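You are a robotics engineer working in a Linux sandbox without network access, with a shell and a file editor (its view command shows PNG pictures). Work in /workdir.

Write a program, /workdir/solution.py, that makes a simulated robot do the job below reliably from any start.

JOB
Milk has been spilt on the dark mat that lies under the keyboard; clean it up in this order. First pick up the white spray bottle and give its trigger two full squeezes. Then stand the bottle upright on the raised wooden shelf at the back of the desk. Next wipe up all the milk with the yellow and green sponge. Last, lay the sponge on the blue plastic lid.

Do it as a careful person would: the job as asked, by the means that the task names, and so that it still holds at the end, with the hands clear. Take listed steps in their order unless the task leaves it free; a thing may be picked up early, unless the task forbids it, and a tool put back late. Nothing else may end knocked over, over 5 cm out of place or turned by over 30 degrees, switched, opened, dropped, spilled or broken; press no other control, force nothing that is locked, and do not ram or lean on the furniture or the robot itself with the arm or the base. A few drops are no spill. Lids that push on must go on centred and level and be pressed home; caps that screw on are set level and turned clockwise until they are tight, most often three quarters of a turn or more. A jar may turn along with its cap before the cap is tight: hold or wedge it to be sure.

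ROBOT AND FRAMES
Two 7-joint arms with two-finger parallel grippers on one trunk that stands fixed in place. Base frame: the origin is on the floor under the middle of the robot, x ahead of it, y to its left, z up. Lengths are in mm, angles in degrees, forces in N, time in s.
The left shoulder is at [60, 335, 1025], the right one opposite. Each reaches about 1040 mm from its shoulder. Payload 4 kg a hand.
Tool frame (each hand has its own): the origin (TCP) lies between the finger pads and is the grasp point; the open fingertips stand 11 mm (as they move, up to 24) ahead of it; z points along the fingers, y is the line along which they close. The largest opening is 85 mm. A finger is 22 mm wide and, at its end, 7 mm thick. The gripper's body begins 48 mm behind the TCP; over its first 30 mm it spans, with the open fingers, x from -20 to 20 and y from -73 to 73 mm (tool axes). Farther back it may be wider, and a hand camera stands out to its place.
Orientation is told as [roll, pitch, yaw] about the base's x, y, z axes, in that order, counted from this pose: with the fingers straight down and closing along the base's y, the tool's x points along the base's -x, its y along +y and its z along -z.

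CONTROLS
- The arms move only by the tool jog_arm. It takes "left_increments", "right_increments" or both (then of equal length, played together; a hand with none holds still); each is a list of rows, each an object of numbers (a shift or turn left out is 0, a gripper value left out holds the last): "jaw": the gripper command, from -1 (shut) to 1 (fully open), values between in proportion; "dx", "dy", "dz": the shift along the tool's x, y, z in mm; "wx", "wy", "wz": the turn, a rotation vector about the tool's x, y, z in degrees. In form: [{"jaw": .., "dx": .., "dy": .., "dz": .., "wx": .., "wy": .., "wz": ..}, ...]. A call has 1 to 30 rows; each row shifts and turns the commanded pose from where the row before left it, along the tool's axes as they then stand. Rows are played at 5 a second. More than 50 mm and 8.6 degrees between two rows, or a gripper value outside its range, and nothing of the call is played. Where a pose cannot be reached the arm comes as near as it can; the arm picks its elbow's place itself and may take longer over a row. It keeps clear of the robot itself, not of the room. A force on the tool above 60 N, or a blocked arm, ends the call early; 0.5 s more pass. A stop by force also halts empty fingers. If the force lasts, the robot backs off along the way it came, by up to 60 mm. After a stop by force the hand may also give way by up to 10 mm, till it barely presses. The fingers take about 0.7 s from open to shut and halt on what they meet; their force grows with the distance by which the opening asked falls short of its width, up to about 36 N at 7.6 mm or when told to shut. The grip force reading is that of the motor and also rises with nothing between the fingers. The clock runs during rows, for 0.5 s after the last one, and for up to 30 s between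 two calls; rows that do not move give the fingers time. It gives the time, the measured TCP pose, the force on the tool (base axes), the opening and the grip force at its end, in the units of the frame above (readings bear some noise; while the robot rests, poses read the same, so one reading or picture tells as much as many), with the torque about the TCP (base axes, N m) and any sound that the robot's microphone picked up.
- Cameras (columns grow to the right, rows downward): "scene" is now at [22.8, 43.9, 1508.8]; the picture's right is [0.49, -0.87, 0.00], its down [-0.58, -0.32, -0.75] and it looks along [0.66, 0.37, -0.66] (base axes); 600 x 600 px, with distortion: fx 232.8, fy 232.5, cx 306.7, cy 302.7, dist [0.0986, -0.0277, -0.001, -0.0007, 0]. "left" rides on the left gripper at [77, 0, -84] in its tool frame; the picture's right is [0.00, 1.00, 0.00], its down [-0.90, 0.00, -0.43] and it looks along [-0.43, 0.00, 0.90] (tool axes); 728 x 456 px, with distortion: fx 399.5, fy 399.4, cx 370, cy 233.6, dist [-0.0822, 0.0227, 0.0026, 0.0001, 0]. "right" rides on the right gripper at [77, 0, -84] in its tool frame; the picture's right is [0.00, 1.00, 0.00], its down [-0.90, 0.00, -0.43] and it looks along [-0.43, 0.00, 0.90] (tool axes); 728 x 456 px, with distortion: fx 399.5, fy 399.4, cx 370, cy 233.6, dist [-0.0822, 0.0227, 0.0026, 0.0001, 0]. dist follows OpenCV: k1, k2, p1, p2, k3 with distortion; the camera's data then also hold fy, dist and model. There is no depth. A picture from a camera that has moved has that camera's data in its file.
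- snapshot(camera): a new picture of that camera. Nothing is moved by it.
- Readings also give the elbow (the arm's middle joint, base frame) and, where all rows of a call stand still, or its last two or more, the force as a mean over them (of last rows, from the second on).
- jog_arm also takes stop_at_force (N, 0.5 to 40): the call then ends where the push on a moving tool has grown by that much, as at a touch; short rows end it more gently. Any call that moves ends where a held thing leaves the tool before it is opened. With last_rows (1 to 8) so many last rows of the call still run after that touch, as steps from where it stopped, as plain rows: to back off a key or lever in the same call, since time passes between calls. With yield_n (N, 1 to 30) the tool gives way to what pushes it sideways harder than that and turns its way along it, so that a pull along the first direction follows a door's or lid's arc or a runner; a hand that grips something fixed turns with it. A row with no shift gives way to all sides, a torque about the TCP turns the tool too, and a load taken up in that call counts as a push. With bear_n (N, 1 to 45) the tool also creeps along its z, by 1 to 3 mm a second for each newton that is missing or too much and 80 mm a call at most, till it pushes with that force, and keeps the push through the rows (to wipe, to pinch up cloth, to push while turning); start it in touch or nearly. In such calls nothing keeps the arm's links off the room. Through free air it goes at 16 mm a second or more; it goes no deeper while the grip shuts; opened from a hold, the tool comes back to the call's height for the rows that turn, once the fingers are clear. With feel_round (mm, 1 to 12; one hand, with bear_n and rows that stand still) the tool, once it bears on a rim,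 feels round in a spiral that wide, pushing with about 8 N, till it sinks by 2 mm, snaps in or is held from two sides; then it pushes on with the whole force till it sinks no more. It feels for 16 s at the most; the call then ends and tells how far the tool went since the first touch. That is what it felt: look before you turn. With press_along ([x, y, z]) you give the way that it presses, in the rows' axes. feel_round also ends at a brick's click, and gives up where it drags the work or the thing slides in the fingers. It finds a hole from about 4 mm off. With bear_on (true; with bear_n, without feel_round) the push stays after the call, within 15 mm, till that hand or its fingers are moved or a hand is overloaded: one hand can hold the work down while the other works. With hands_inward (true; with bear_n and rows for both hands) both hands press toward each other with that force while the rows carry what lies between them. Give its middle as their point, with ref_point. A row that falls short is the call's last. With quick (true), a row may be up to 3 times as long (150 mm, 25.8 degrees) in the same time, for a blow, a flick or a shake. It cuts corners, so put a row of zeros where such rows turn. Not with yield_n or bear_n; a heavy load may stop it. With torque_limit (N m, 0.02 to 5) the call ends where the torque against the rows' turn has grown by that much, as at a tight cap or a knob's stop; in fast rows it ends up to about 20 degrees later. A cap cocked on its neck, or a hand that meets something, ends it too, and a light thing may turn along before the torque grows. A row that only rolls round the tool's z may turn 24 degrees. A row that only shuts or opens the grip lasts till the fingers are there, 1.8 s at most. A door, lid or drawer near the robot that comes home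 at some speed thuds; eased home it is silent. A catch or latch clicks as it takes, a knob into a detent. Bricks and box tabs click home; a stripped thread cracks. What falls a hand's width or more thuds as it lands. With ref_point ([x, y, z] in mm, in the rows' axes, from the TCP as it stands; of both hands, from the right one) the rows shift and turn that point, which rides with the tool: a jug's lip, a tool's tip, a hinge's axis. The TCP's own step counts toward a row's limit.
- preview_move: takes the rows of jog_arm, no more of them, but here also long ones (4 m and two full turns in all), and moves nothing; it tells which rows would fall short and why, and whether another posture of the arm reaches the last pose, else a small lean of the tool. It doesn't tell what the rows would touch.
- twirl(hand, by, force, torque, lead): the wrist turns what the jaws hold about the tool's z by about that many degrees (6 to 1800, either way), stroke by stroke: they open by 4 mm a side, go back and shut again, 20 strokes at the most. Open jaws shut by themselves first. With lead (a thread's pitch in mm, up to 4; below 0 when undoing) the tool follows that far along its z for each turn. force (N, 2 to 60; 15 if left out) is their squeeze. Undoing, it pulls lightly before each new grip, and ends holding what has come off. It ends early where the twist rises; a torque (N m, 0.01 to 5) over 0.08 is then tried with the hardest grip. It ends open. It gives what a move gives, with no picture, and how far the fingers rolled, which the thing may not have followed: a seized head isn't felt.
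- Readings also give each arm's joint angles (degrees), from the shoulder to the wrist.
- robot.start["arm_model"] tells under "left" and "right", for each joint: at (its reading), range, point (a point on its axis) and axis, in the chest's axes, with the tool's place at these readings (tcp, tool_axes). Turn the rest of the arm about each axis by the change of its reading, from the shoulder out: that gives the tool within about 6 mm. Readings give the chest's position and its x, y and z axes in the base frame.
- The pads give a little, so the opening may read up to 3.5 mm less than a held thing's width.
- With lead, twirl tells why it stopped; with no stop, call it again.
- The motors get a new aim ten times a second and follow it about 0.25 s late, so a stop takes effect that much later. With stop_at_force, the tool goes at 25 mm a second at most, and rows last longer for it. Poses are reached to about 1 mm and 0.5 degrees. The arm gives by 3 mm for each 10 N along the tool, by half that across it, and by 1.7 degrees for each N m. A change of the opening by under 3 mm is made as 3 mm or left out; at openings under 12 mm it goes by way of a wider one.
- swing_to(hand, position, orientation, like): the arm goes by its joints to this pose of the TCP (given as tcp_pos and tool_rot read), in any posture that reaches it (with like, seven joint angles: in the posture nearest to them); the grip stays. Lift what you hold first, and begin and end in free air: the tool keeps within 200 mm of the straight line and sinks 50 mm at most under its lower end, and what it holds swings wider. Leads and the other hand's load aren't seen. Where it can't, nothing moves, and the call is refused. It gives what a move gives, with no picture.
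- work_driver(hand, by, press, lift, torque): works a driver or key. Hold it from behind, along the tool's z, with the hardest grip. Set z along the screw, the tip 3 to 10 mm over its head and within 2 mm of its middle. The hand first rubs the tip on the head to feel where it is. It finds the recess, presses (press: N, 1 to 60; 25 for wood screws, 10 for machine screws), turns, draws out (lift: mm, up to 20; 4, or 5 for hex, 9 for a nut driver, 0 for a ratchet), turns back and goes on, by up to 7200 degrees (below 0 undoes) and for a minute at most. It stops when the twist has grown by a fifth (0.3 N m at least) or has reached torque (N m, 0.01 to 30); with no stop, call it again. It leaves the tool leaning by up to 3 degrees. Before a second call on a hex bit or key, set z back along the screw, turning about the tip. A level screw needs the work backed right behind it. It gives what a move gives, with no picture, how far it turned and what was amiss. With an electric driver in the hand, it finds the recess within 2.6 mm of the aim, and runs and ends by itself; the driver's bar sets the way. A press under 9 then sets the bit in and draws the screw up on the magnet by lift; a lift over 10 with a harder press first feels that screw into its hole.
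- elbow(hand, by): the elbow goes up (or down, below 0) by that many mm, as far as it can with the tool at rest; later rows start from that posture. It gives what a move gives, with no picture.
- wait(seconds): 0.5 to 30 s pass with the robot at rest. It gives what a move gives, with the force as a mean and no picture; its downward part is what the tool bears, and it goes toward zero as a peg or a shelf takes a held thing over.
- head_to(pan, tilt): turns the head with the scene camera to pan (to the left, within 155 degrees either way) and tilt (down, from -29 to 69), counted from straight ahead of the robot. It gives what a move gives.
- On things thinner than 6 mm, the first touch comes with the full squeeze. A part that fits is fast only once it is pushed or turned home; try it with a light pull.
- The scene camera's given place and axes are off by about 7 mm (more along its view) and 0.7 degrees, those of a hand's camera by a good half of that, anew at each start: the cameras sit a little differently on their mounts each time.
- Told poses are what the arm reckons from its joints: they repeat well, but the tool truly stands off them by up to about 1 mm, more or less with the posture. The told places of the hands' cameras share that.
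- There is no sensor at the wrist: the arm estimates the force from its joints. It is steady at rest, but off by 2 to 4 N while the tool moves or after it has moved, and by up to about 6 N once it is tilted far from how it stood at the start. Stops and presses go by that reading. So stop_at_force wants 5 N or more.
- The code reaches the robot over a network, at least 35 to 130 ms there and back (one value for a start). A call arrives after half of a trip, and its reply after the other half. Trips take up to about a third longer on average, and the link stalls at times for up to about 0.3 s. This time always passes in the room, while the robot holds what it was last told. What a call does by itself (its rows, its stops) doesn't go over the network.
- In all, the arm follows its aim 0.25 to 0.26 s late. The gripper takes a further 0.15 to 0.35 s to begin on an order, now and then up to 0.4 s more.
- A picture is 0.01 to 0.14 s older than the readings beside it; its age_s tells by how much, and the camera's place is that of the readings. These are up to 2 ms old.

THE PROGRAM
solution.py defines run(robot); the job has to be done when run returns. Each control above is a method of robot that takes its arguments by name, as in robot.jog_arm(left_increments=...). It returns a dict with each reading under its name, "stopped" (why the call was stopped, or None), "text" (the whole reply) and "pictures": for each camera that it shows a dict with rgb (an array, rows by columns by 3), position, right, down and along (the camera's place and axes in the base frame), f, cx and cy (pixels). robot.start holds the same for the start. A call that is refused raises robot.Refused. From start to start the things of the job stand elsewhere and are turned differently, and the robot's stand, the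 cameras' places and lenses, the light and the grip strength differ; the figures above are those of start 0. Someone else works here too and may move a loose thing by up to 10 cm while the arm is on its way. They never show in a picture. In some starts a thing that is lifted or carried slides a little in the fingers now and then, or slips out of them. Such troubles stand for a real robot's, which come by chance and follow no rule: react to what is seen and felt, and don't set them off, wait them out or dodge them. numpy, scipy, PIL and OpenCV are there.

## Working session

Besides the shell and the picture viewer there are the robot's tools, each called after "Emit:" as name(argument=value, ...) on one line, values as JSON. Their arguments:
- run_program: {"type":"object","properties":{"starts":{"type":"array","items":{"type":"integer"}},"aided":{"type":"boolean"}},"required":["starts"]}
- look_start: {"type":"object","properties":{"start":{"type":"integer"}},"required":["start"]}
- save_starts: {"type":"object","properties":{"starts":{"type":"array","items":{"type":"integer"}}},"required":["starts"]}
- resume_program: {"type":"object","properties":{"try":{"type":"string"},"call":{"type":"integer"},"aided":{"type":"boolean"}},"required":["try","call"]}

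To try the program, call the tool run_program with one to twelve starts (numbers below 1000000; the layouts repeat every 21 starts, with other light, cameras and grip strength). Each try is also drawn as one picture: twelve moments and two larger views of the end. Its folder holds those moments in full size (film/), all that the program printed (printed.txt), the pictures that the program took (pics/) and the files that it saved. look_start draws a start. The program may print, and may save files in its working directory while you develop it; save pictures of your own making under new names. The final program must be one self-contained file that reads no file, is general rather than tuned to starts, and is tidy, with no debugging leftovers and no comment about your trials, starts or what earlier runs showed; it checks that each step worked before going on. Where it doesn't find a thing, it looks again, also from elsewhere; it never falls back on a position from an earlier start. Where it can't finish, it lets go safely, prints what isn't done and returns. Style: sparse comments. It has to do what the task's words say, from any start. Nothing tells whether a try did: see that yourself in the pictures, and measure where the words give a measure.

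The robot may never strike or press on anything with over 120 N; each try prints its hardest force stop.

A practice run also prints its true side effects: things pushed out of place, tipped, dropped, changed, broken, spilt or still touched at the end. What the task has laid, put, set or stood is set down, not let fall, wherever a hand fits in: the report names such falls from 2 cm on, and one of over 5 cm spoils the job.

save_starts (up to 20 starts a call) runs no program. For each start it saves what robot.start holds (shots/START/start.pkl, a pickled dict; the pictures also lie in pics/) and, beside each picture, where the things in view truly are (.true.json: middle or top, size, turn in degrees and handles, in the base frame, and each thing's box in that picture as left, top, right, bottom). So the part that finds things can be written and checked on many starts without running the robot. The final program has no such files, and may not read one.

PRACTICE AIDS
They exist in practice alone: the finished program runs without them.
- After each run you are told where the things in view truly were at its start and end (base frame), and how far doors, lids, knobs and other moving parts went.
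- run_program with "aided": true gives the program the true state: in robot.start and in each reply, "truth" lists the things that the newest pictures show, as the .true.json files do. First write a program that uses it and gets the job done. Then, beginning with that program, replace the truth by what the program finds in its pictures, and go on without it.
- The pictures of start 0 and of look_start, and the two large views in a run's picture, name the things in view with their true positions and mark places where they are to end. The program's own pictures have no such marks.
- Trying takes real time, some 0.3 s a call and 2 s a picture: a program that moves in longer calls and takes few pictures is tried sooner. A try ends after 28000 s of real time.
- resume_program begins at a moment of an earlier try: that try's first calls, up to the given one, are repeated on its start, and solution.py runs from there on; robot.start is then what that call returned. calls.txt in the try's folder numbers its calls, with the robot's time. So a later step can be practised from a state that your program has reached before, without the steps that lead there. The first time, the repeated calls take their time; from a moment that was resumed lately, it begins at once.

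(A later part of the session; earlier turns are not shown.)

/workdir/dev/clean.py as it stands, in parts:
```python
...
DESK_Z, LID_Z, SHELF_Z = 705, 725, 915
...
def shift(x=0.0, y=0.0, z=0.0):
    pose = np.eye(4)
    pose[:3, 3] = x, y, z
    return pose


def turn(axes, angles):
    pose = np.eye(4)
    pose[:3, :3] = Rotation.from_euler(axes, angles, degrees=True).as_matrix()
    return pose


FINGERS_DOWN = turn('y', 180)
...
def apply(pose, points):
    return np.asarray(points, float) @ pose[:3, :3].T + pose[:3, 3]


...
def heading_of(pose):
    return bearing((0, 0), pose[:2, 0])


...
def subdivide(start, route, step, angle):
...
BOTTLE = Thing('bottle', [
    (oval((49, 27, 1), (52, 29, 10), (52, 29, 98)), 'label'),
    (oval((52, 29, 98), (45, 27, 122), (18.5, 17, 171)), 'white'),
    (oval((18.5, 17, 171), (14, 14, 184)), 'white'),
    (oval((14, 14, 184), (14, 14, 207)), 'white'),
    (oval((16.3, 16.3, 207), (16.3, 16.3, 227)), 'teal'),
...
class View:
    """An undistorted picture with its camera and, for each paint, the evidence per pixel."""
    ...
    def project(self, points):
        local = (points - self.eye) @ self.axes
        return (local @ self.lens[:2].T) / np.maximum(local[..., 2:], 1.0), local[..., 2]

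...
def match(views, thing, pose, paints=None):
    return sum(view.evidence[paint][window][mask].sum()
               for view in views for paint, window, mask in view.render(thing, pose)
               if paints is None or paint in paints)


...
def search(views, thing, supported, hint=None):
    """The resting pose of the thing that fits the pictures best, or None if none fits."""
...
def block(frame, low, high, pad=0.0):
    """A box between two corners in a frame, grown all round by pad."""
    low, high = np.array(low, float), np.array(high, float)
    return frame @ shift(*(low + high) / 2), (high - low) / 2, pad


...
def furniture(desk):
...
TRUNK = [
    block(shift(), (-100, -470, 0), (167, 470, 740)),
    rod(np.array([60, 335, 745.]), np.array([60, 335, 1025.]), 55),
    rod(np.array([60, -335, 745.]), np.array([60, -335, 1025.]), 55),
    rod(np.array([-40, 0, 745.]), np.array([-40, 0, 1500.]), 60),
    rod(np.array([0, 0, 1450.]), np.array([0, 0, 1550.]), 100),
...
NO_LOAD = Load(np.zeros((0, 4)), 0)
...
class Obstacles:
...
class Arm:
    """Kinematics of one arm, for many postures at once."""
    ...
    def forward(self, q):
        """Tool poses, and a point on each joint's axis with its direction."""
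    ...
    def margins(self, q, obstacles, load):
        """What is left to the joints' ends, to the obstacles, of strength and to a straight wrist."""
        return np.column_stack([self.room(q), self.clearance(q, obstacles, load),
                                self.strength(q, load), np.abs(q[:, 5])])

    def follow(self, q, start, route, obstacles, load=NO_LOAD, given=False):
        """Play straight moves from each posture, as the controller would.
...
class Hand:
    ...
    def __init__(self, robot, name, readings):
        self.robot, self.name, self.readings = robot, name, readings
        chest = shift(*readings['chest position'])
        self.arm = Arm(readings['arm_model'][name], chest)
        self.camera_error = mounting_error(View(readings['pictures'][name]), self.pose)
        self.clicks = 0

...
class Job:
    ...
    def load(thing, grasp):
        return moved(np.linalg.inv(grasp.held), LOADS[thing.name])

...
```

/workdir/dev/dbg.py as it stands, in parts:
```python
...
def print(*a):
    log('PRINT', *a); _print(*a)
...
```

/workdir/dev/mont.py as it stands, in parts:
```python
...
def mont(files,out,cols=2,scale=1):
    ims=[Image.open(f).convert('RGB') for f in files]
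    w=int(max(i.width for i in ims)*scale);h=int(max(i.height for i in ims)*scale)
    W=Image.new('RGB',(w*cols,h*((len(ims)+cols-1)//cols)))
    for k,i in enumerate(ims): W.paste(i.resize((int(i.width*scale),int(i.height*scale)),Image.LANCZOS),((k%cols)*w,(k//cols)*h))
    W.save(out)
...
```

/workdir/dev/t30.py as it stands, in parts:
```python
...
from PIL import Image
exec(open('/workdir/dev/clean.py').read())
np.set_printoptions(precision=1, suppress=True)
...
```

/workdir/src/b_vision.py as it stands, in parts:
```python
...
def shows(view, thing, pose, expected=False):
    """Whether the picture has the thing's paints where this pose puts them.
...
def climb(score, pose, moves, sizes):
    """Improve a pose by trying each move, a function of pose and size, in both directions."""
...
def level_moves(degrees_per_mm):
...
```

```bash
cd /workdir; cp dev/final4.py solution.py; python3 -c "
from dev.mont import mont
mont(['runs/035_start6035/pics/%s_left.png'%n for n in ('066','073','077','098','103','112')],'/workdir/pics/m.png',3,0.7)"
```

```text
(no output)
```

View /workdir/pics/m.png

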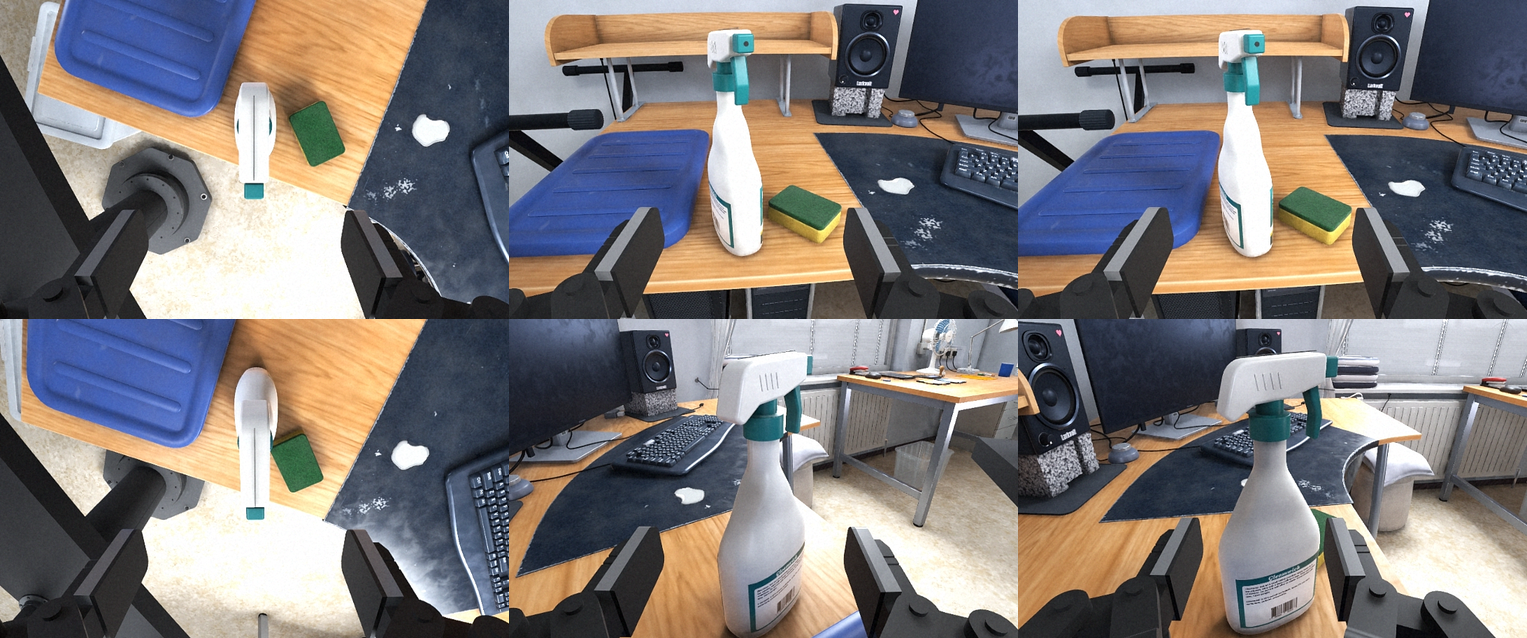

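```bash
cd /workdir; cat > dev/g1.py <<'EOF'
import pickle
exec(open('dev/clean.py').read())
np.set_printoptions(precision=1, suppress=True, linewidth=200)
st=pickle.load(open('shots/%d/start.pkl'%(6035%21),'rb'))
A=Arm(st['arm_model']['left'],shift(*st['chest position']))
print(A.low,A.high)
q0=np.array([11.8, 35.8, -2.0, 47.8, 1.0, 96.5, -78.3])
P0=shift(603.6, 206.1, 1092.1)@turn('xyz',[-0.1, -0.2, -115.0])@FINGERS_DOWN
P1=shift(569.9, 335.0, 904.3)@turn('xyz',[-8.8, 87.9, 96.6])@FINGERS_DOWN
desk=shift(509,410)@turn('z',45)
ob=Obstacles(TRUNK+furniture(desk))
free=Obstacles([block(shift(z=-5000),(0,0,0),(1,1,1))])
q=q0; last=P0
for p in subdivide(P0,[P1],40,7):
    q,m=A.follow(q,last,[p],free,NO_LOAD,True); last=p
    print(q[0],A.forward(q)[1][0,3],A.margins(q,ob,NO_LOAD)[0],m)
print(A.follow(q0,P0,[P1],ob,NO_LOAD,True))
qr=np.array([[-70.3, 108.8, -94.1, 86.2, 23.0, 60.0, 86.1]]); print(A.margins(qr,ob,NO_LOAD))
EOF
python3 dev/g1.py; grep -n "def search" -A48 src/b_vision.py
```

```text
[-175. -126. -175.    2. -175. -117. -175.] [175. 126. 175. 145. 175. 117. 175.]
[ 10.7  30.8  -3.1  58.2   1.9  86.3 -73.6] [ 272.4  295.  1386.2] [30.7 64.5 13.8 86.3] [62.5]
[  9.2  26.4  -4.3  67.6   2.4  76.4 -68.6] [ 245.5  305.2 1401.5] [40.6 64.4 14.9 76.4] [62.5]
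[  7.1  22.7  -5.6  76.1   2.2  66.7 -63.2] [ 221.   315.2 1413.1] [50.3 64.2 16.  66.7] [62.5]
[  4.4  19.4  -7.2  84.    1.2  57.3 -56.8] [ 199.4  324.6 1421.6] [59.7 64.1 17.  57.3] [62.5]
[  0.8  16.8  -9.1  91.3  -1.   48.  -49.1] [ 180.9  333.5 1427.6] [53.7 64.  17.9 48. ] [62.5]
[ -3.9  14.9 -11.8  98.   -5.1  39.  -39.1] [ 166.5  342.6 1431.5] [47.  63.9 18.7 39. ] [62.5]
[-10.6  13.9 -16.2 104.1 -12.1  30.7 -25.7] [ 156.8  353.7 1433.4] [40.9 63.7 19.6 30.7] [62.5]
[-20.6  14.3 -24.2 109.5 -22.7  23.3  -7.9] [ 152.5  371.  1433. ] [35.5 63.5 20.4 23.3] [62.5]
[-34.7  16.9 -37.3 114.  -35.3  16.9  13.4] [ 153.7  403.  1428.3] [31.  63.2 21.6 16.9] [60.9]
[-49.9  23.6 -53.7 117.6 -44.3  10.   33. ] [ 159.2  460.  1412.3] [27.4 62.5 22.6 10. ] [54.9]
[-60.   33.9 -66.5 120.4 -44.6   2.7  45.7] [ 166.7  533.3 1377.2] [24.6 61.7 22.6  2.7] [48.4]
[-65.2  44.2 -73.2 122.2 -39.4  -1.8  53.2] [ 172.2  596.3 1330.5] [22.8 61.  21.9  1.8] [46.2]
[-68.3  53.1 -76.  122.9 -33.   -2.9  59.1] [ 173.5  643.  1281.9] [22.1 60.4 21.1  2.9] [46.]
[-70.6  60.8 -76.8 122.3 -26.8  -1.   64.8] [ 171.   677.  1235.1] [22.7 60.1 20.4  1. ] [45.7]
[-72.5  67.5 -76.7 120.6 -21.2   3.1  70.3] [ 166.6  701.5 1191.1] [24.4 59.8 19.8  3.1] [48.4]
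[-73.8  73.5 -76.3 117.8 -16.1   8.8  75.5] [ 162.   718.4 1150.2] [27.2 59.6 19.2  8.8] [54.1]
[-74.7  78.8 -76.  114.1 -11.7  15.7  80.4] [ 158.9  729.4 1112.4] [30.9 59.5 18.7 15.7] [60.3]
[-75.   83.6 -75.9 109.6  -7.8  23.3  85. ] [ 158.5  735.6 1077.7] [35.4 55.3 18.2 23.3] [62.5]
[-74.6  87.9 -76.2 104.4  -4.5  31.4  89.4] [ 161.4  737.8 1045.9] [38.1 38.2 17.6 31.4] [62.5]
[-73.7  91.8 -76.8  98.8  -1.8  39.9  93.8] [ 168.1  736.6 1017.5] [34.2 23.7 16.9 39.9] [62.5]
[-72.2  95.2 -77.7  92.6   0.5  48.5  98.2] [178.5 732.5 992.7] [30.8 12.6 16.2 48.5] [62.5]
[-70.   98.1 -78.9  86.1   2.5  57.3 102.7] [192.6 725.8 971.7] [27.9  5.6 15.4 57.3] [60.4]
(array([[-69.7,  96.3, -76.4,  86.1,  -1.1,  57.3, 105.6]]), array([31.7]))
[[ 17.2 -35.3  15.8  60. ]]
192:def search(views, thing, supported, hint=None):
193-    """The resting pose of the thing that fits the pictures best, or None if none fits."""
194-    def score(pose):
195-        return match(views, thing, pose)
196-
197-    anchors = [points.mean(0) for points, paint in thing.parts if paint == thing.mark][:3]
198-    blobs = []
199-    for view in views:
200-        marked = (view.paint[thing.mark] & view.open).astype(np.uint8)
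201-        _, _, stats, middles = cv2.connectedComponentsWithStats(marked)
202-        largest = 1 + np.argsort(-stats[1:, cv2.CC_STAT_AREA])[:6]
203-        blobs += [(view, middles[i]) for i in largest if stats[i, cv2.CC_STAT_AREA] >= 12]
204-    hints = [] if hint is None else [hint]
205-    starts = list(hints)
206-    for rest in thing.rests:
207-        guesses = []
208-        for yaw, height in itertools.product(range(0, 360, 30), (DESK_Z, LID_Z, SHELF_Z)):
209-            turned = shift(z=height) @ turn('z', yaw) @ rest
210-            for (view, pixel), anchor in itertools.product(blobs, apply(turned, anchors)):
211-                pose = shift(*view.at_height(pixel, anchor[2]) - anchor) @ turned
212-                if supported(pose, height):
213-                    guesses.append(pose)
214-        starts += sorted(guesses, key=score)[-4 if rest is thing.rests[0] else -2:]
215-    fits = [climb(score, pose, level_moves(1.5), (12, 6, 3)) for pose in starts]
216-    refined = (climb(score, pose, level_moves(1.5), (3, 1.5, 0.7))[0]
217-               for pose, _ in sorted(fits, key=lambda fit: -fit[1]))
218-    for pose in itertools.chain(refined, hints):
219-        expected = hint is not None and np.less(gap(hint, pose), (12, 10)).all()
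220-        if any(shows(view, thing, pose, expected) for view in views):
221-            return pose
222-    return None
223-
224-
225-def hanging_pose(view, expected):
226-    """The bottle's pose in a grip on its head, where it may have slid and swung."""
227-    moves = [lambda pose, size: pose @ shift(x=size), lambda pose, size: pose @ shift(z=size),
228-             lambda pose, size: pose @ shift(z=215) @ turn('y', size) @ shift(z=-215)]
229-    fits = [climb(lambda pose: match([view], BOTTLE, pose, ['teal']), raised(expected, -sag),
230-                  moves, (4, 2, 1, 0.5)) for sag in (0, 10, 20)]
231-    pose, _ = max(fits, key=lambda fit: fit[1])
232-    return pose if shows(view, BOTTLE, pose) else None
233-
234-
235-def fit_desk(views, lid):
236-    """Lay the borders of desk, mat and shelf on the pictures, starting from the lid."""
237-    inside, outside = [], []
238-    for start, end, inward in WOOD_EDGES:
239-        points = np.linspace(start, end, int(np.linalg.norm(np.subtract(end, start)) / 15))
240-        for offset in (4, 10, 25):
```

```bash
cd /workdir; sed -n 1,191p src/b_vision.py
```

```text
# ---------------------------------------------------------------- shapes

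def cuboid(xs, ys, zs):
    return np.array(list(itertools.product(xs, ys, zs)), float)


def oval(*rings):
    """Points on level ellipses, each given as (half length, half width, height)."""
    t = np.linspace(0, 2 * np.pi, 16, endpoint=False)
    return np.array([(a * np.cos(k), b * np.sin(k), z) for a, b, z in rings for k in t])


def slab(outline, half_width):
    return np.array([(x, y, z) for x, z in outline for y in (-half_width, half_width)], float)


def rounded(length, width, radius, zs):
    corners = cuboid((radius - length / 2, length / 2 - radius),
                     (radius - width / 2, width / 2 - radius), [0])
    return np.vstack([corner + oval(*[(radius, radius, z) for z in zs]) for corner in corners])


# A thing is a list of convex parts with their paints, the paint that it is known by,
# and the ways in which it can rest, the usual one first.
Thing = namedtuple('Thing', 'name parts mark rests')

BOTTLE = Thing('bottle', [
    (oval((49, 27, 1), (52, 29, 10), (52, 29, 98)), 'label'),
    (oval((52, 29, 98), (45, 27, 122), (18.5, 17, 171)), 'white'),
    (oval((18.5, 17, 171), (14, 14, 184)), 'white'),
    (oval((14, 14, 184), (14, 14, 207)), 'white'),
    (oval((16.3, 16.3, 207), (16.3, 16.3, 227)), 'teal'),
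    (cuboid((-58, -45), (-7.5, 7.5), (253, 267)), 'teal'),
    (slab([(-47, 223), (-41, 223), (-42, 201), (-47, 201)], 6), 'teal'),
    (slab([(-39, 244), (-30, 240), (-41, 223), (-47, 223)], 6), 'teal'),
    (oval((10.5, 10.5, 227), (10.5, 10.5, 238)), 'teal'),
    (slab([(-45, 247), (-45, 269), (18, 269), (18, 237), (-22, 239)], 12), 'white'),
    (slab([(18, 237), (18, 269), (27, 261), (40, 233), (34, 227)], 12), 'white'),
], 'teal', [shift()])

SPONGE = Thing('sponge', [
    (rounded(90, 60, 6, (0, 24)), 'yellow'),
    (rounded(90, 60, 6, (24, 32)), 'green'),
], 'green', [shift(), shift(z=32) @ turn('x', 180), shift(y=16, z=30) @ turn('x', 90)])

LID = Thing('lid', [(rounded(400, 290, 40, (4, 20)), 'blue')], 'blue', [shift()])

# Borders of the bare wood of desk and shelf: two ends, and the way to the wooden side.
WOOD_EDGES = [
    ((-252, -410, DESK_Z), (-252, 165, DESK_Z), (1, 0, 0)),
    ((-245, 169, DESK_Z), (300, 169, DESK_Z), (0, -1, 0)),
    ((-245, -422, DESK_Z), (190, -413, DESK_Z), (0, 1, 0)),
    ((203, -425, DESK_Z), (192, -560, DESK_Z), (1, 0, 0)),
    ((555, -450, 1008), (555, 240, 1008), (0, 0, -1)),
    ((400, 254, 1003), (555, 254, 1003), (0, -1, 0)),
    ((400, -467, 1003), (555, -467, 1003), (0, 1, 0)),
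]
BARE_MAT = [(185, -428), (175, -600), (135, -740), (100, -740), (-72, -588), (-260, -760),
            (-350, -700), (-290, -610), (-250, -520), (-238, -434)]


# ---------------------------------------------------------------- vision

class View:
    """An undistorted picture with its camera and, for each paint, the evidence per pixel."""

    def __init__(self, picture, correction=(0, 0, 0)):
        self.lens = np.array([[picture['f'], 0, picture['cx']],
                              [0, picture.get('fy', picture['f']), picture['cy']], [0, 0, 1]])
        self.axes = np.column_stack([picture['right'], picture['down'], picture['along']])
        self.eye = np.asarray(picture['position'], float) + correction
        distortion = np.asarray(picture.get('dist', np.zeros(5)), float)
        rgb = np.ascontiguousarray(picture['rgb'], np.uint8)
        self.rgb = cv2.GaussianBlur(cv2.undistort(rgb, self.lens, distortion), (0, 0), 0.7)
        self.open = cv2.undistort(np.full(rgb.shape[:2], 255, np.uint8), self.lens, distortion) > 250
        hue, sat, val = np.moveaxis(
            cv2.cvtColor(self.rgb.astype(np.float32) / 255, cv2.COLOR_RGB2HSV), 2, 0)

        def tint(low, high, least_sat, least_val):
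            return (hue > low) & (hue < high) & (sat > least_sat) & (val > least_val)

        teal, green = tint(168, 203, 0.33, 0.1), tint(85, 166, 0.22, 0.1)
        yellow, blue = tint(42, 85, 0.36, 0.15), tint(212, 240, 0.48, 0.27)
        self.wood = tint(12, 40, 0.36, 0.22)
        white = ((sat < 0.24) & (val > 0.42)) | ((sat < 0.12) & (val > 0.3))
        dark = (val < 0.3) & ~teal & ~green & ~yellow
        self.paint = {'teal': teal, 'green': green, 'yellow': yellow, 'blue': blue,
                      'white': white, 'label': white | teal}
        self.evidence = {
            'teal': np.where(teal, 4.0, np.where(dark, -0.4, -4.0)),
            'white': np.where(white, 1.0, np.where(dark, -0.1, np.where(teal, -4.0, -1.0))),
            'label': np.where(white | teal, 0.7, np.where(self.wood | blue, -0.7, -0.1)),
            'green': np.where(green, 1.0, np.where(dark | yellow, -0.1, -1.0)),
            'yellow': np.where(yellow, 1.0, np.where(dark | green, -0.1, -1.0)),
            'blue': np.where(blue, 1.0, np.where(self.wood, -1.0, -0.05)),
        }

    def project(self, points):
        local = (points - self.eye) @ self.axes
        return (local @ self.lens[:2].T) / np.maximum(local[..., 2:], 1.0), local[..., 2]

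    def sample(self, image, points):
        pixels, depth = self.project(points)
        values = map_coordinates(image.astype(np.float32), np.moveaxis(pixels[..., ::-1], -1, 0),
                                 order=1)
        return values * (depth > 1)

    def at_height(self, pixel, height):
        ray = self.axes @ np.linalg.solve(self.lens, [*pixel, 1])
        return self.eye + ray * (height - self.eye[2]) / min(ray[2], -1e-6)

    def correct(self, error):
        self.eye, self.axes = apply(error, self.eye), error[:3, :3] @ self.axes

    def hide(self, points):
        """Leave out whatever lies behind the hull of these points."""
        pixels, depth = self.project(points)
        if depth.min() > 1:
            cover = np.zeros(self.open.shape, np.uint8)
            cv2.fillConvexPoly(cover, cv2.convexHull(pixels.astype(np.int32)), 1)
            self.open &= cover == 0

    def render(self, thing, pose):
        """Yield, for each paint of the thing, a window of the picture and its mask in it."""
        drawn = [(*self.project(apply(pose, points)), paint) for points, paint in thing.parts]
        drawn = sorted((d for d in drawn if d[1].min() > 10), key=lambda d: -d[1].mean())
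        if not drawn:
            return
        pixels = np.vstack([d[0] for d in drawn])
        low = np.maximum(pixels.min(0), 0).astype(int)
        high = np.minimum(pixels.max(0) + 2, self.open.shape[::-1]).astype(int)
        if (high <= low).any():
            return
        window = np.s_[low[1]:high[1], low[0]:high[0]]
        paints = sorted({d[2] for d in drawn})
        labels = np.zeros((high - low)[::-1], np.uint8)
        for pixels, _, paint in drawn:
            hull = cv2.convexHull(np.round((pixels - low) * 8).astype(np.int32))
            cv2.fillConvexPoly(labels, hull, paints.index(paint) + 1, shift=3)
        labels *= self.open[window]
        for index, paint in enumerate(paints):
            yield paint, window, labels == index + 1


def match(views, thing, pose, paints=None):
    return sum(view.evidence[paint][window][mask].sum()
               for view in views for paint, window, mask in view.render(thing, pose)
               if paints is None or paint in paints)


def shows(view, thing, pose, expected=False):
    """Whether the picture has the thing's paints where this pose puts them.

    Its mark must be among them, unless it stands where it was expected.
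    """
    hits = {paint: view.paint[paint][window][mask] for paint, window, mask in view.render(thing, pose)}
    middles = apply(pose, [points.mean(0) for points, _ in thing.parts])
    if not hits or (pose[2, 2] < 0.5 and view.sample(view.open, middles).mean() < 0.8):
        return False
    marked, overall = hits.get(thing.mark, np.zeros(0)), np.concatenate(list(hits.values()))
    if expected and overall.sum() > max(3000, 0.68 * overall.size):
        return True
    return marked.sum() >= max(25, 0.55 * marked.size) and match([view], thing, pose) > 0


def climb(score, pose, moves, sizes):
    """Improve a pose by trying each move, a function of pose and size, in both directions."""
    best = score(pose)
    for size in sizes:
        for _ in range(12):
            before = best
            for move, sign in itertools.product(moves, (1, -1)):
                trial = move(pose, sign * size)
                value = score(trial)
                if value > best:
                    pose, best = trial, value
            if best == before:
                break
    return pose, best


def level_moves(degrees_per_mm):
    def spin(pose, size):
        return shift(*pose[:3, 3]) @ turn('z', size * degrees_per_mm) @ shift(*-pose[:3, 3]) @ pose

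    def slide(angle):
        return lambda pose, size: shift(size * np.cos(angle), size * np.sin(angle)) @ pose

    return [spin] + [slide(angle) for angle in np.radians([0, 45, 90, 135])]
```

```bash
cd /workdir; cat > dev/g2.py <<'EOF'
import json
from PIL import Image
exec(open('dev/clean.py').read())
np.set_printoptions(precision=1, suppress=True, linewidth=200)
def load(p):
    d=json.load(open(p[:-4]+'.json')); d['rgb']=np.array(Image.open(p).convert('RGB')); return d
v=View(load('runs/035_start6035/pics/066_left.png'))
best=search([v],BOTTLE,lambda p,h:h==DESK_Z)
print(best[:3,3],heading_of(best),match([v],BOTTLE,best))
for name in ('073','077'):
    w=View(load('runs/035_start6035/pics/%s_left.png'%name))
    t=search([w],BOTTLE,lambda p,h:h==DESK_Z); print(name,t[:3,3],heading_of(t),match([w],BOTTLE,t), w.position)
b=search([v],BOTTLE,lambda p,h:h==DESK_Z,t)
print(b[:3,3],heading_of(b),match([v],BOTTLE,b),match([v],BOTTLE,t))
EOF
python3 dev/g2.py; ls runs/035_start6035/pics/0[6-8]*.png
```

```text
[487.5  51.3 705. ] -120.00000000000001 8236.7
runs/035_start6035/pics/066_left.png
runs/035_start6035/pics/073_left.png
runs/035_start6035/pics/077_left.png
runs/035_start6035/pics/082_left.png
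runs/035_start6035/pics/086_left.pngTraceback (most recent call last):
  File "/workdir/dev/g2.py", line 12, in <module>
    t=search([w],BOTTLE,lambda p,h:h==DESK_Z); print(name,t[:3,3],heading_of(t),match([w],BOTTLE,t), w.position)
                                                                                                     ^^^^^^^^^^
AttributeError: 'View' object has no attribute 'position'
```

```bash
cd /workdir; sed -i 's/w.position/w.eye/' dev/g2.py; cat >> dev/g2.py <<'EOF'
im=v.rgb.copy()
def draw(v,im,pose,col):
    for pts,_ in BOTTLE.parts:
        cv2.polylines(im,[cv2.convexHull(v.project(apply(pose,pts))[0].astype(np.int32))],True,col,1)
draw(v,im,best,(255,0,0)); im2=v.rgb.copy(); draw(v,im2,t,(255,0,0))
Image.fromarray(np.hstack([cv2.resize(x[60:330,250:480],None,fx=2.5,fy=2.5) for x in (v.rgb,im,im2)])).save('pics/m.png')
EOF
python3 dev/g2.py
```

```text
[487.5  51.3 705. ] -120.00000000000001 8236.7
073 [547.3 156.2 705. ] 66.74999999999999 23376.9 [326.4 -90.4 984.6]
077 [547.7 156.8 705. ] 67.79999999999998 23195.0 [326.4 -91.3 983. ]
[487.5  51.3 705. ] -120.00000000000001 8236.7 -1016.0
```

View /workdir/pics/m.png

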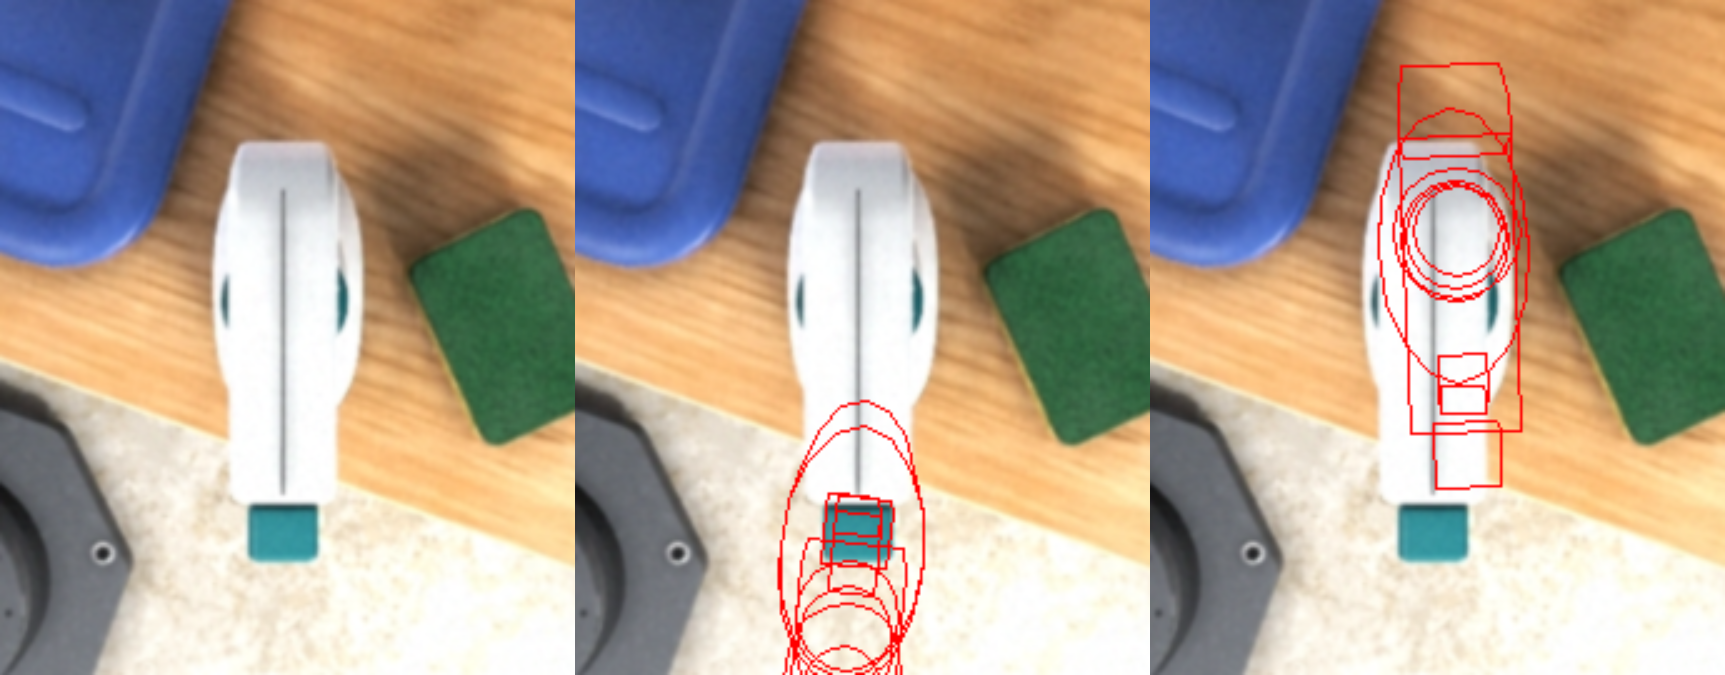

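```bash
cd /workdir; cat >> dev/g2.py <<'EOF'
sc=lambda p:match([v],BOTTLE,p)
st=shift(547.3,156.2,705)@turn('z',66.7)
for d in ((0,0),(-6,-10),(-10,-20)):
    p,s=climb(sc,shift(*d)@st,level_moves(1.5),(12,6,3)); p2,s2=climb(sc,p,level_moves(1.5),(3,1.5,.7))
    print(p[:3,3],heading_of(p),s,p2[:3,3],heading_of(p2),s2,shows(v,BOTTLE,p2))
v0=View(load('runs/035_start6035/pics/000_left.png')); print(v0.eye, json.load(open('runs/035_start6035/pics/000_left.json')).keys())
EOF
python3 dev/g2.py; grep -n "def mounting_error" -A25 src/b_vision.py; grep -l "approach FAILED" runs/*/log.txt | wc -l;  ls runs/*/log.txt | wc -l; grep -B3 -A3 "approach FAILED" runs/0[23]*/log.txt | grep -E "spot|FAILED" | cut -c1-150 | tail -30
```

```text
[487.5  51.3 705. ] -120.00000000000001 8236.7
073 [547.3 156.2 705. ] 66.74999999999999 23376.9 [326.4 -90.4 984.6]
077 [547.7 156.8 705. ] 67.79999999999998 23195.0 [326.4 -91.3 983. ]
[487.5  51.3 705. ] -120.00000000000001 8236.7 -1016.0
[535.8 141.7 705. ] 62.199999999999996 7282.0 [534.3 141.7 705. ] 65.5 8546.0 True
[530.2 144.1 705. ] 71.19999999999999 6451.0 [534.4 142.5 705. ] 65.64999999999999 8613.0 True
[535.2 143.1 705. ] 66.69999999999999 7884.0 [534.5 143.1 705. ] 65.49999999999999 8480.0 True
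[ 241.8  330.8 1283.2] dict_keys(['position', 'right', 'down', 'along', 'f', 'cx', 'cy', 'fy', 'dist', 'model', 'age_s'])
264:def mounting_error(view, tool):
265-    """How far a hand's camera sits off its told place, from the pale strips on its open fingers."""
266-    on, off = [], []
267-    for side in (1, -1):
268-        for z in np.linspace(-23, 9, 14):
269-            on += [(10, side * 45.6, z), (10, side * 49.6, z)]
270-            off += [(10, side * 44.4, z), (10, side * 50.8, z)]
271-        for y in np.linspace(46, 49.2, 5):
272-            on += [(10, side * y, -24), (10, side * y, 9.8)]
273-            off += [(10, side * y, -25.4), (10, side * y, 11.4)]
274-    shade = np.log(view.rgb + 12.0).mean(2)
275-    error = np.zeros(3)
276-    for steps in (np.arange(-12, 12.1), np.arange(-1, 1.1, 0.25)):
277-        trials = error + cuboid(steps, steps, steps)
278-        strip, beside = (view.sample(shade, apply(tool, np.array(points) - trials[:, None]))
279-                         for points in (on, off))
280-        sharpness = np.minimum(np.abs(strip - beside), 0.6).mean(1)
281-        error = trials[sharpness.argmax()]
282-    return error if sharpness.max() > 0.25 else np.zeros(3)
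283-
284-
285-def exposure(model, shade, where):
286-    """The factor that makes a map as bright as the model in these places, glare apart."""
287-    where = where & (model < 100)
288-    return (model[where].sum() + 1) / (shade[where].sum() + 1)
289-
9
92
runs/027_start3005/log.txt-[183 284s] spot bottle [490.9 712.4 705. ] h135 up0 err [-177.3   81.4   99. ] -25.5
runs/027_start3005/log.txt:[183 284s] approach FAILED
runs/027_start3005/log.txt-[185 286s] spot bottle [490.9 712.4 705. ] h135 up0 err [-177.3   81.4   99. ] -25.5
runs/027_start3005/log.txt-[250 381s] spot bottle [500.7 516.9 725. ] h180 up0 err [-167.5 -114.1  119. ] 20.0
runs/027_start3005/log.txt:[250 381s] approach FAILED
runs/027_start3005/log.txt-[257 390s] spot bottle [484.4 713.  705. ] h124 up0 err [-183.8   82.    99. ] -35.5
runs/027_start3005/log.txt:[257 390s] approach FAILED
runs/027_start3005/log.txt-[294 441s] spot bottle [499.8 517.  725. ] h180 up0 err [-168.4 -114.   119. ] 20.0
runs/027_start3005/log.txt:[294 441s] approach FAILED
runs/027_start3005/log.txt-[301 448s] spot bottle [493.1 684.8 705. ] h7 up0 err [-175.    53.8   99. ] -152.5
runs/027_start3005/log.txt:[301 448s] approach FAILED
runs/027_start3005/log.txt-[313 470s] spot bottle [515.6 537.1 725. ] h171 up0 err [-152.6  -93.9  119. ] 11.0
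runs/027_start3005/log.txt:[313 470s] approach FAILED
runs/027_start3005/log.txt-[355 534s] spot bottle [501.5 521.4 725. ] h176 up0 err [-166.6 -109.6  119. ] 15.5
runs/027_start3005/log.txt:[355 534s] approach FAILED
runs/027_start3005/log.txt-[362 542s] spot bottle [563.4 720.3 705. ] h45 up0 err [-104.8   89.3   99. ] -114.6
runs/027_start3005/log.txt:[362 542s] approach FAILED
runs/027_start3005/log.txt-[399 602s] spot bottle [500.6 515.4 725. ] h-179 up0 err [-167.6 -115.6  119. ] 21.0
runs/027_start3005/log.txt:[399 602s] approach FAILED
runs/027_start3005/log.txt-[406 611s] spot bottle [649.  611.6 705. ] h-55 up0 err [-19.2 -19.5  99. ] 144.5
runs/027_start3005/log.txt:[406 611s] approach FAILED
runs/027_start3005/log.txt-[441 658s] spot bottle [500.7 516.4 725. ] h180 up0 err [-167.5 -114.6  119. ] 20.0
runs/027_start3005/log.txt:[441 658s] approach FAILED
runs/027_start3005/log.txt-[448 668s] spot bottle [493.2 712.7 705. ] h132 up0 err [-175.    81.7   99. ] -27.7
runs/027_start3005/log.txt:[448 668s] approach FAILED
runs/027_start3005/log.txt-[450 670s] spot bottle [493.2 712.7 705. ] h132 up0 err [-175.    81.7   99. ] -27.7
runs/027_start3005/log.txt-[508 749s] spot bottle [499.3 517.  725. ] h180 up0 err [-168.9 -114.   119. ] 20.0
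runs/027_start3005/log.txt:[508 749s] approach FAILED
runs/027_start3005/log.txt-[515 758s] spot bottle [493.  684.7 705. ] h5 up0 err [-175.2   53.7   99. ] -154.8
runs/027_start3005/log.txt:[515 758s] approach FAILED
```

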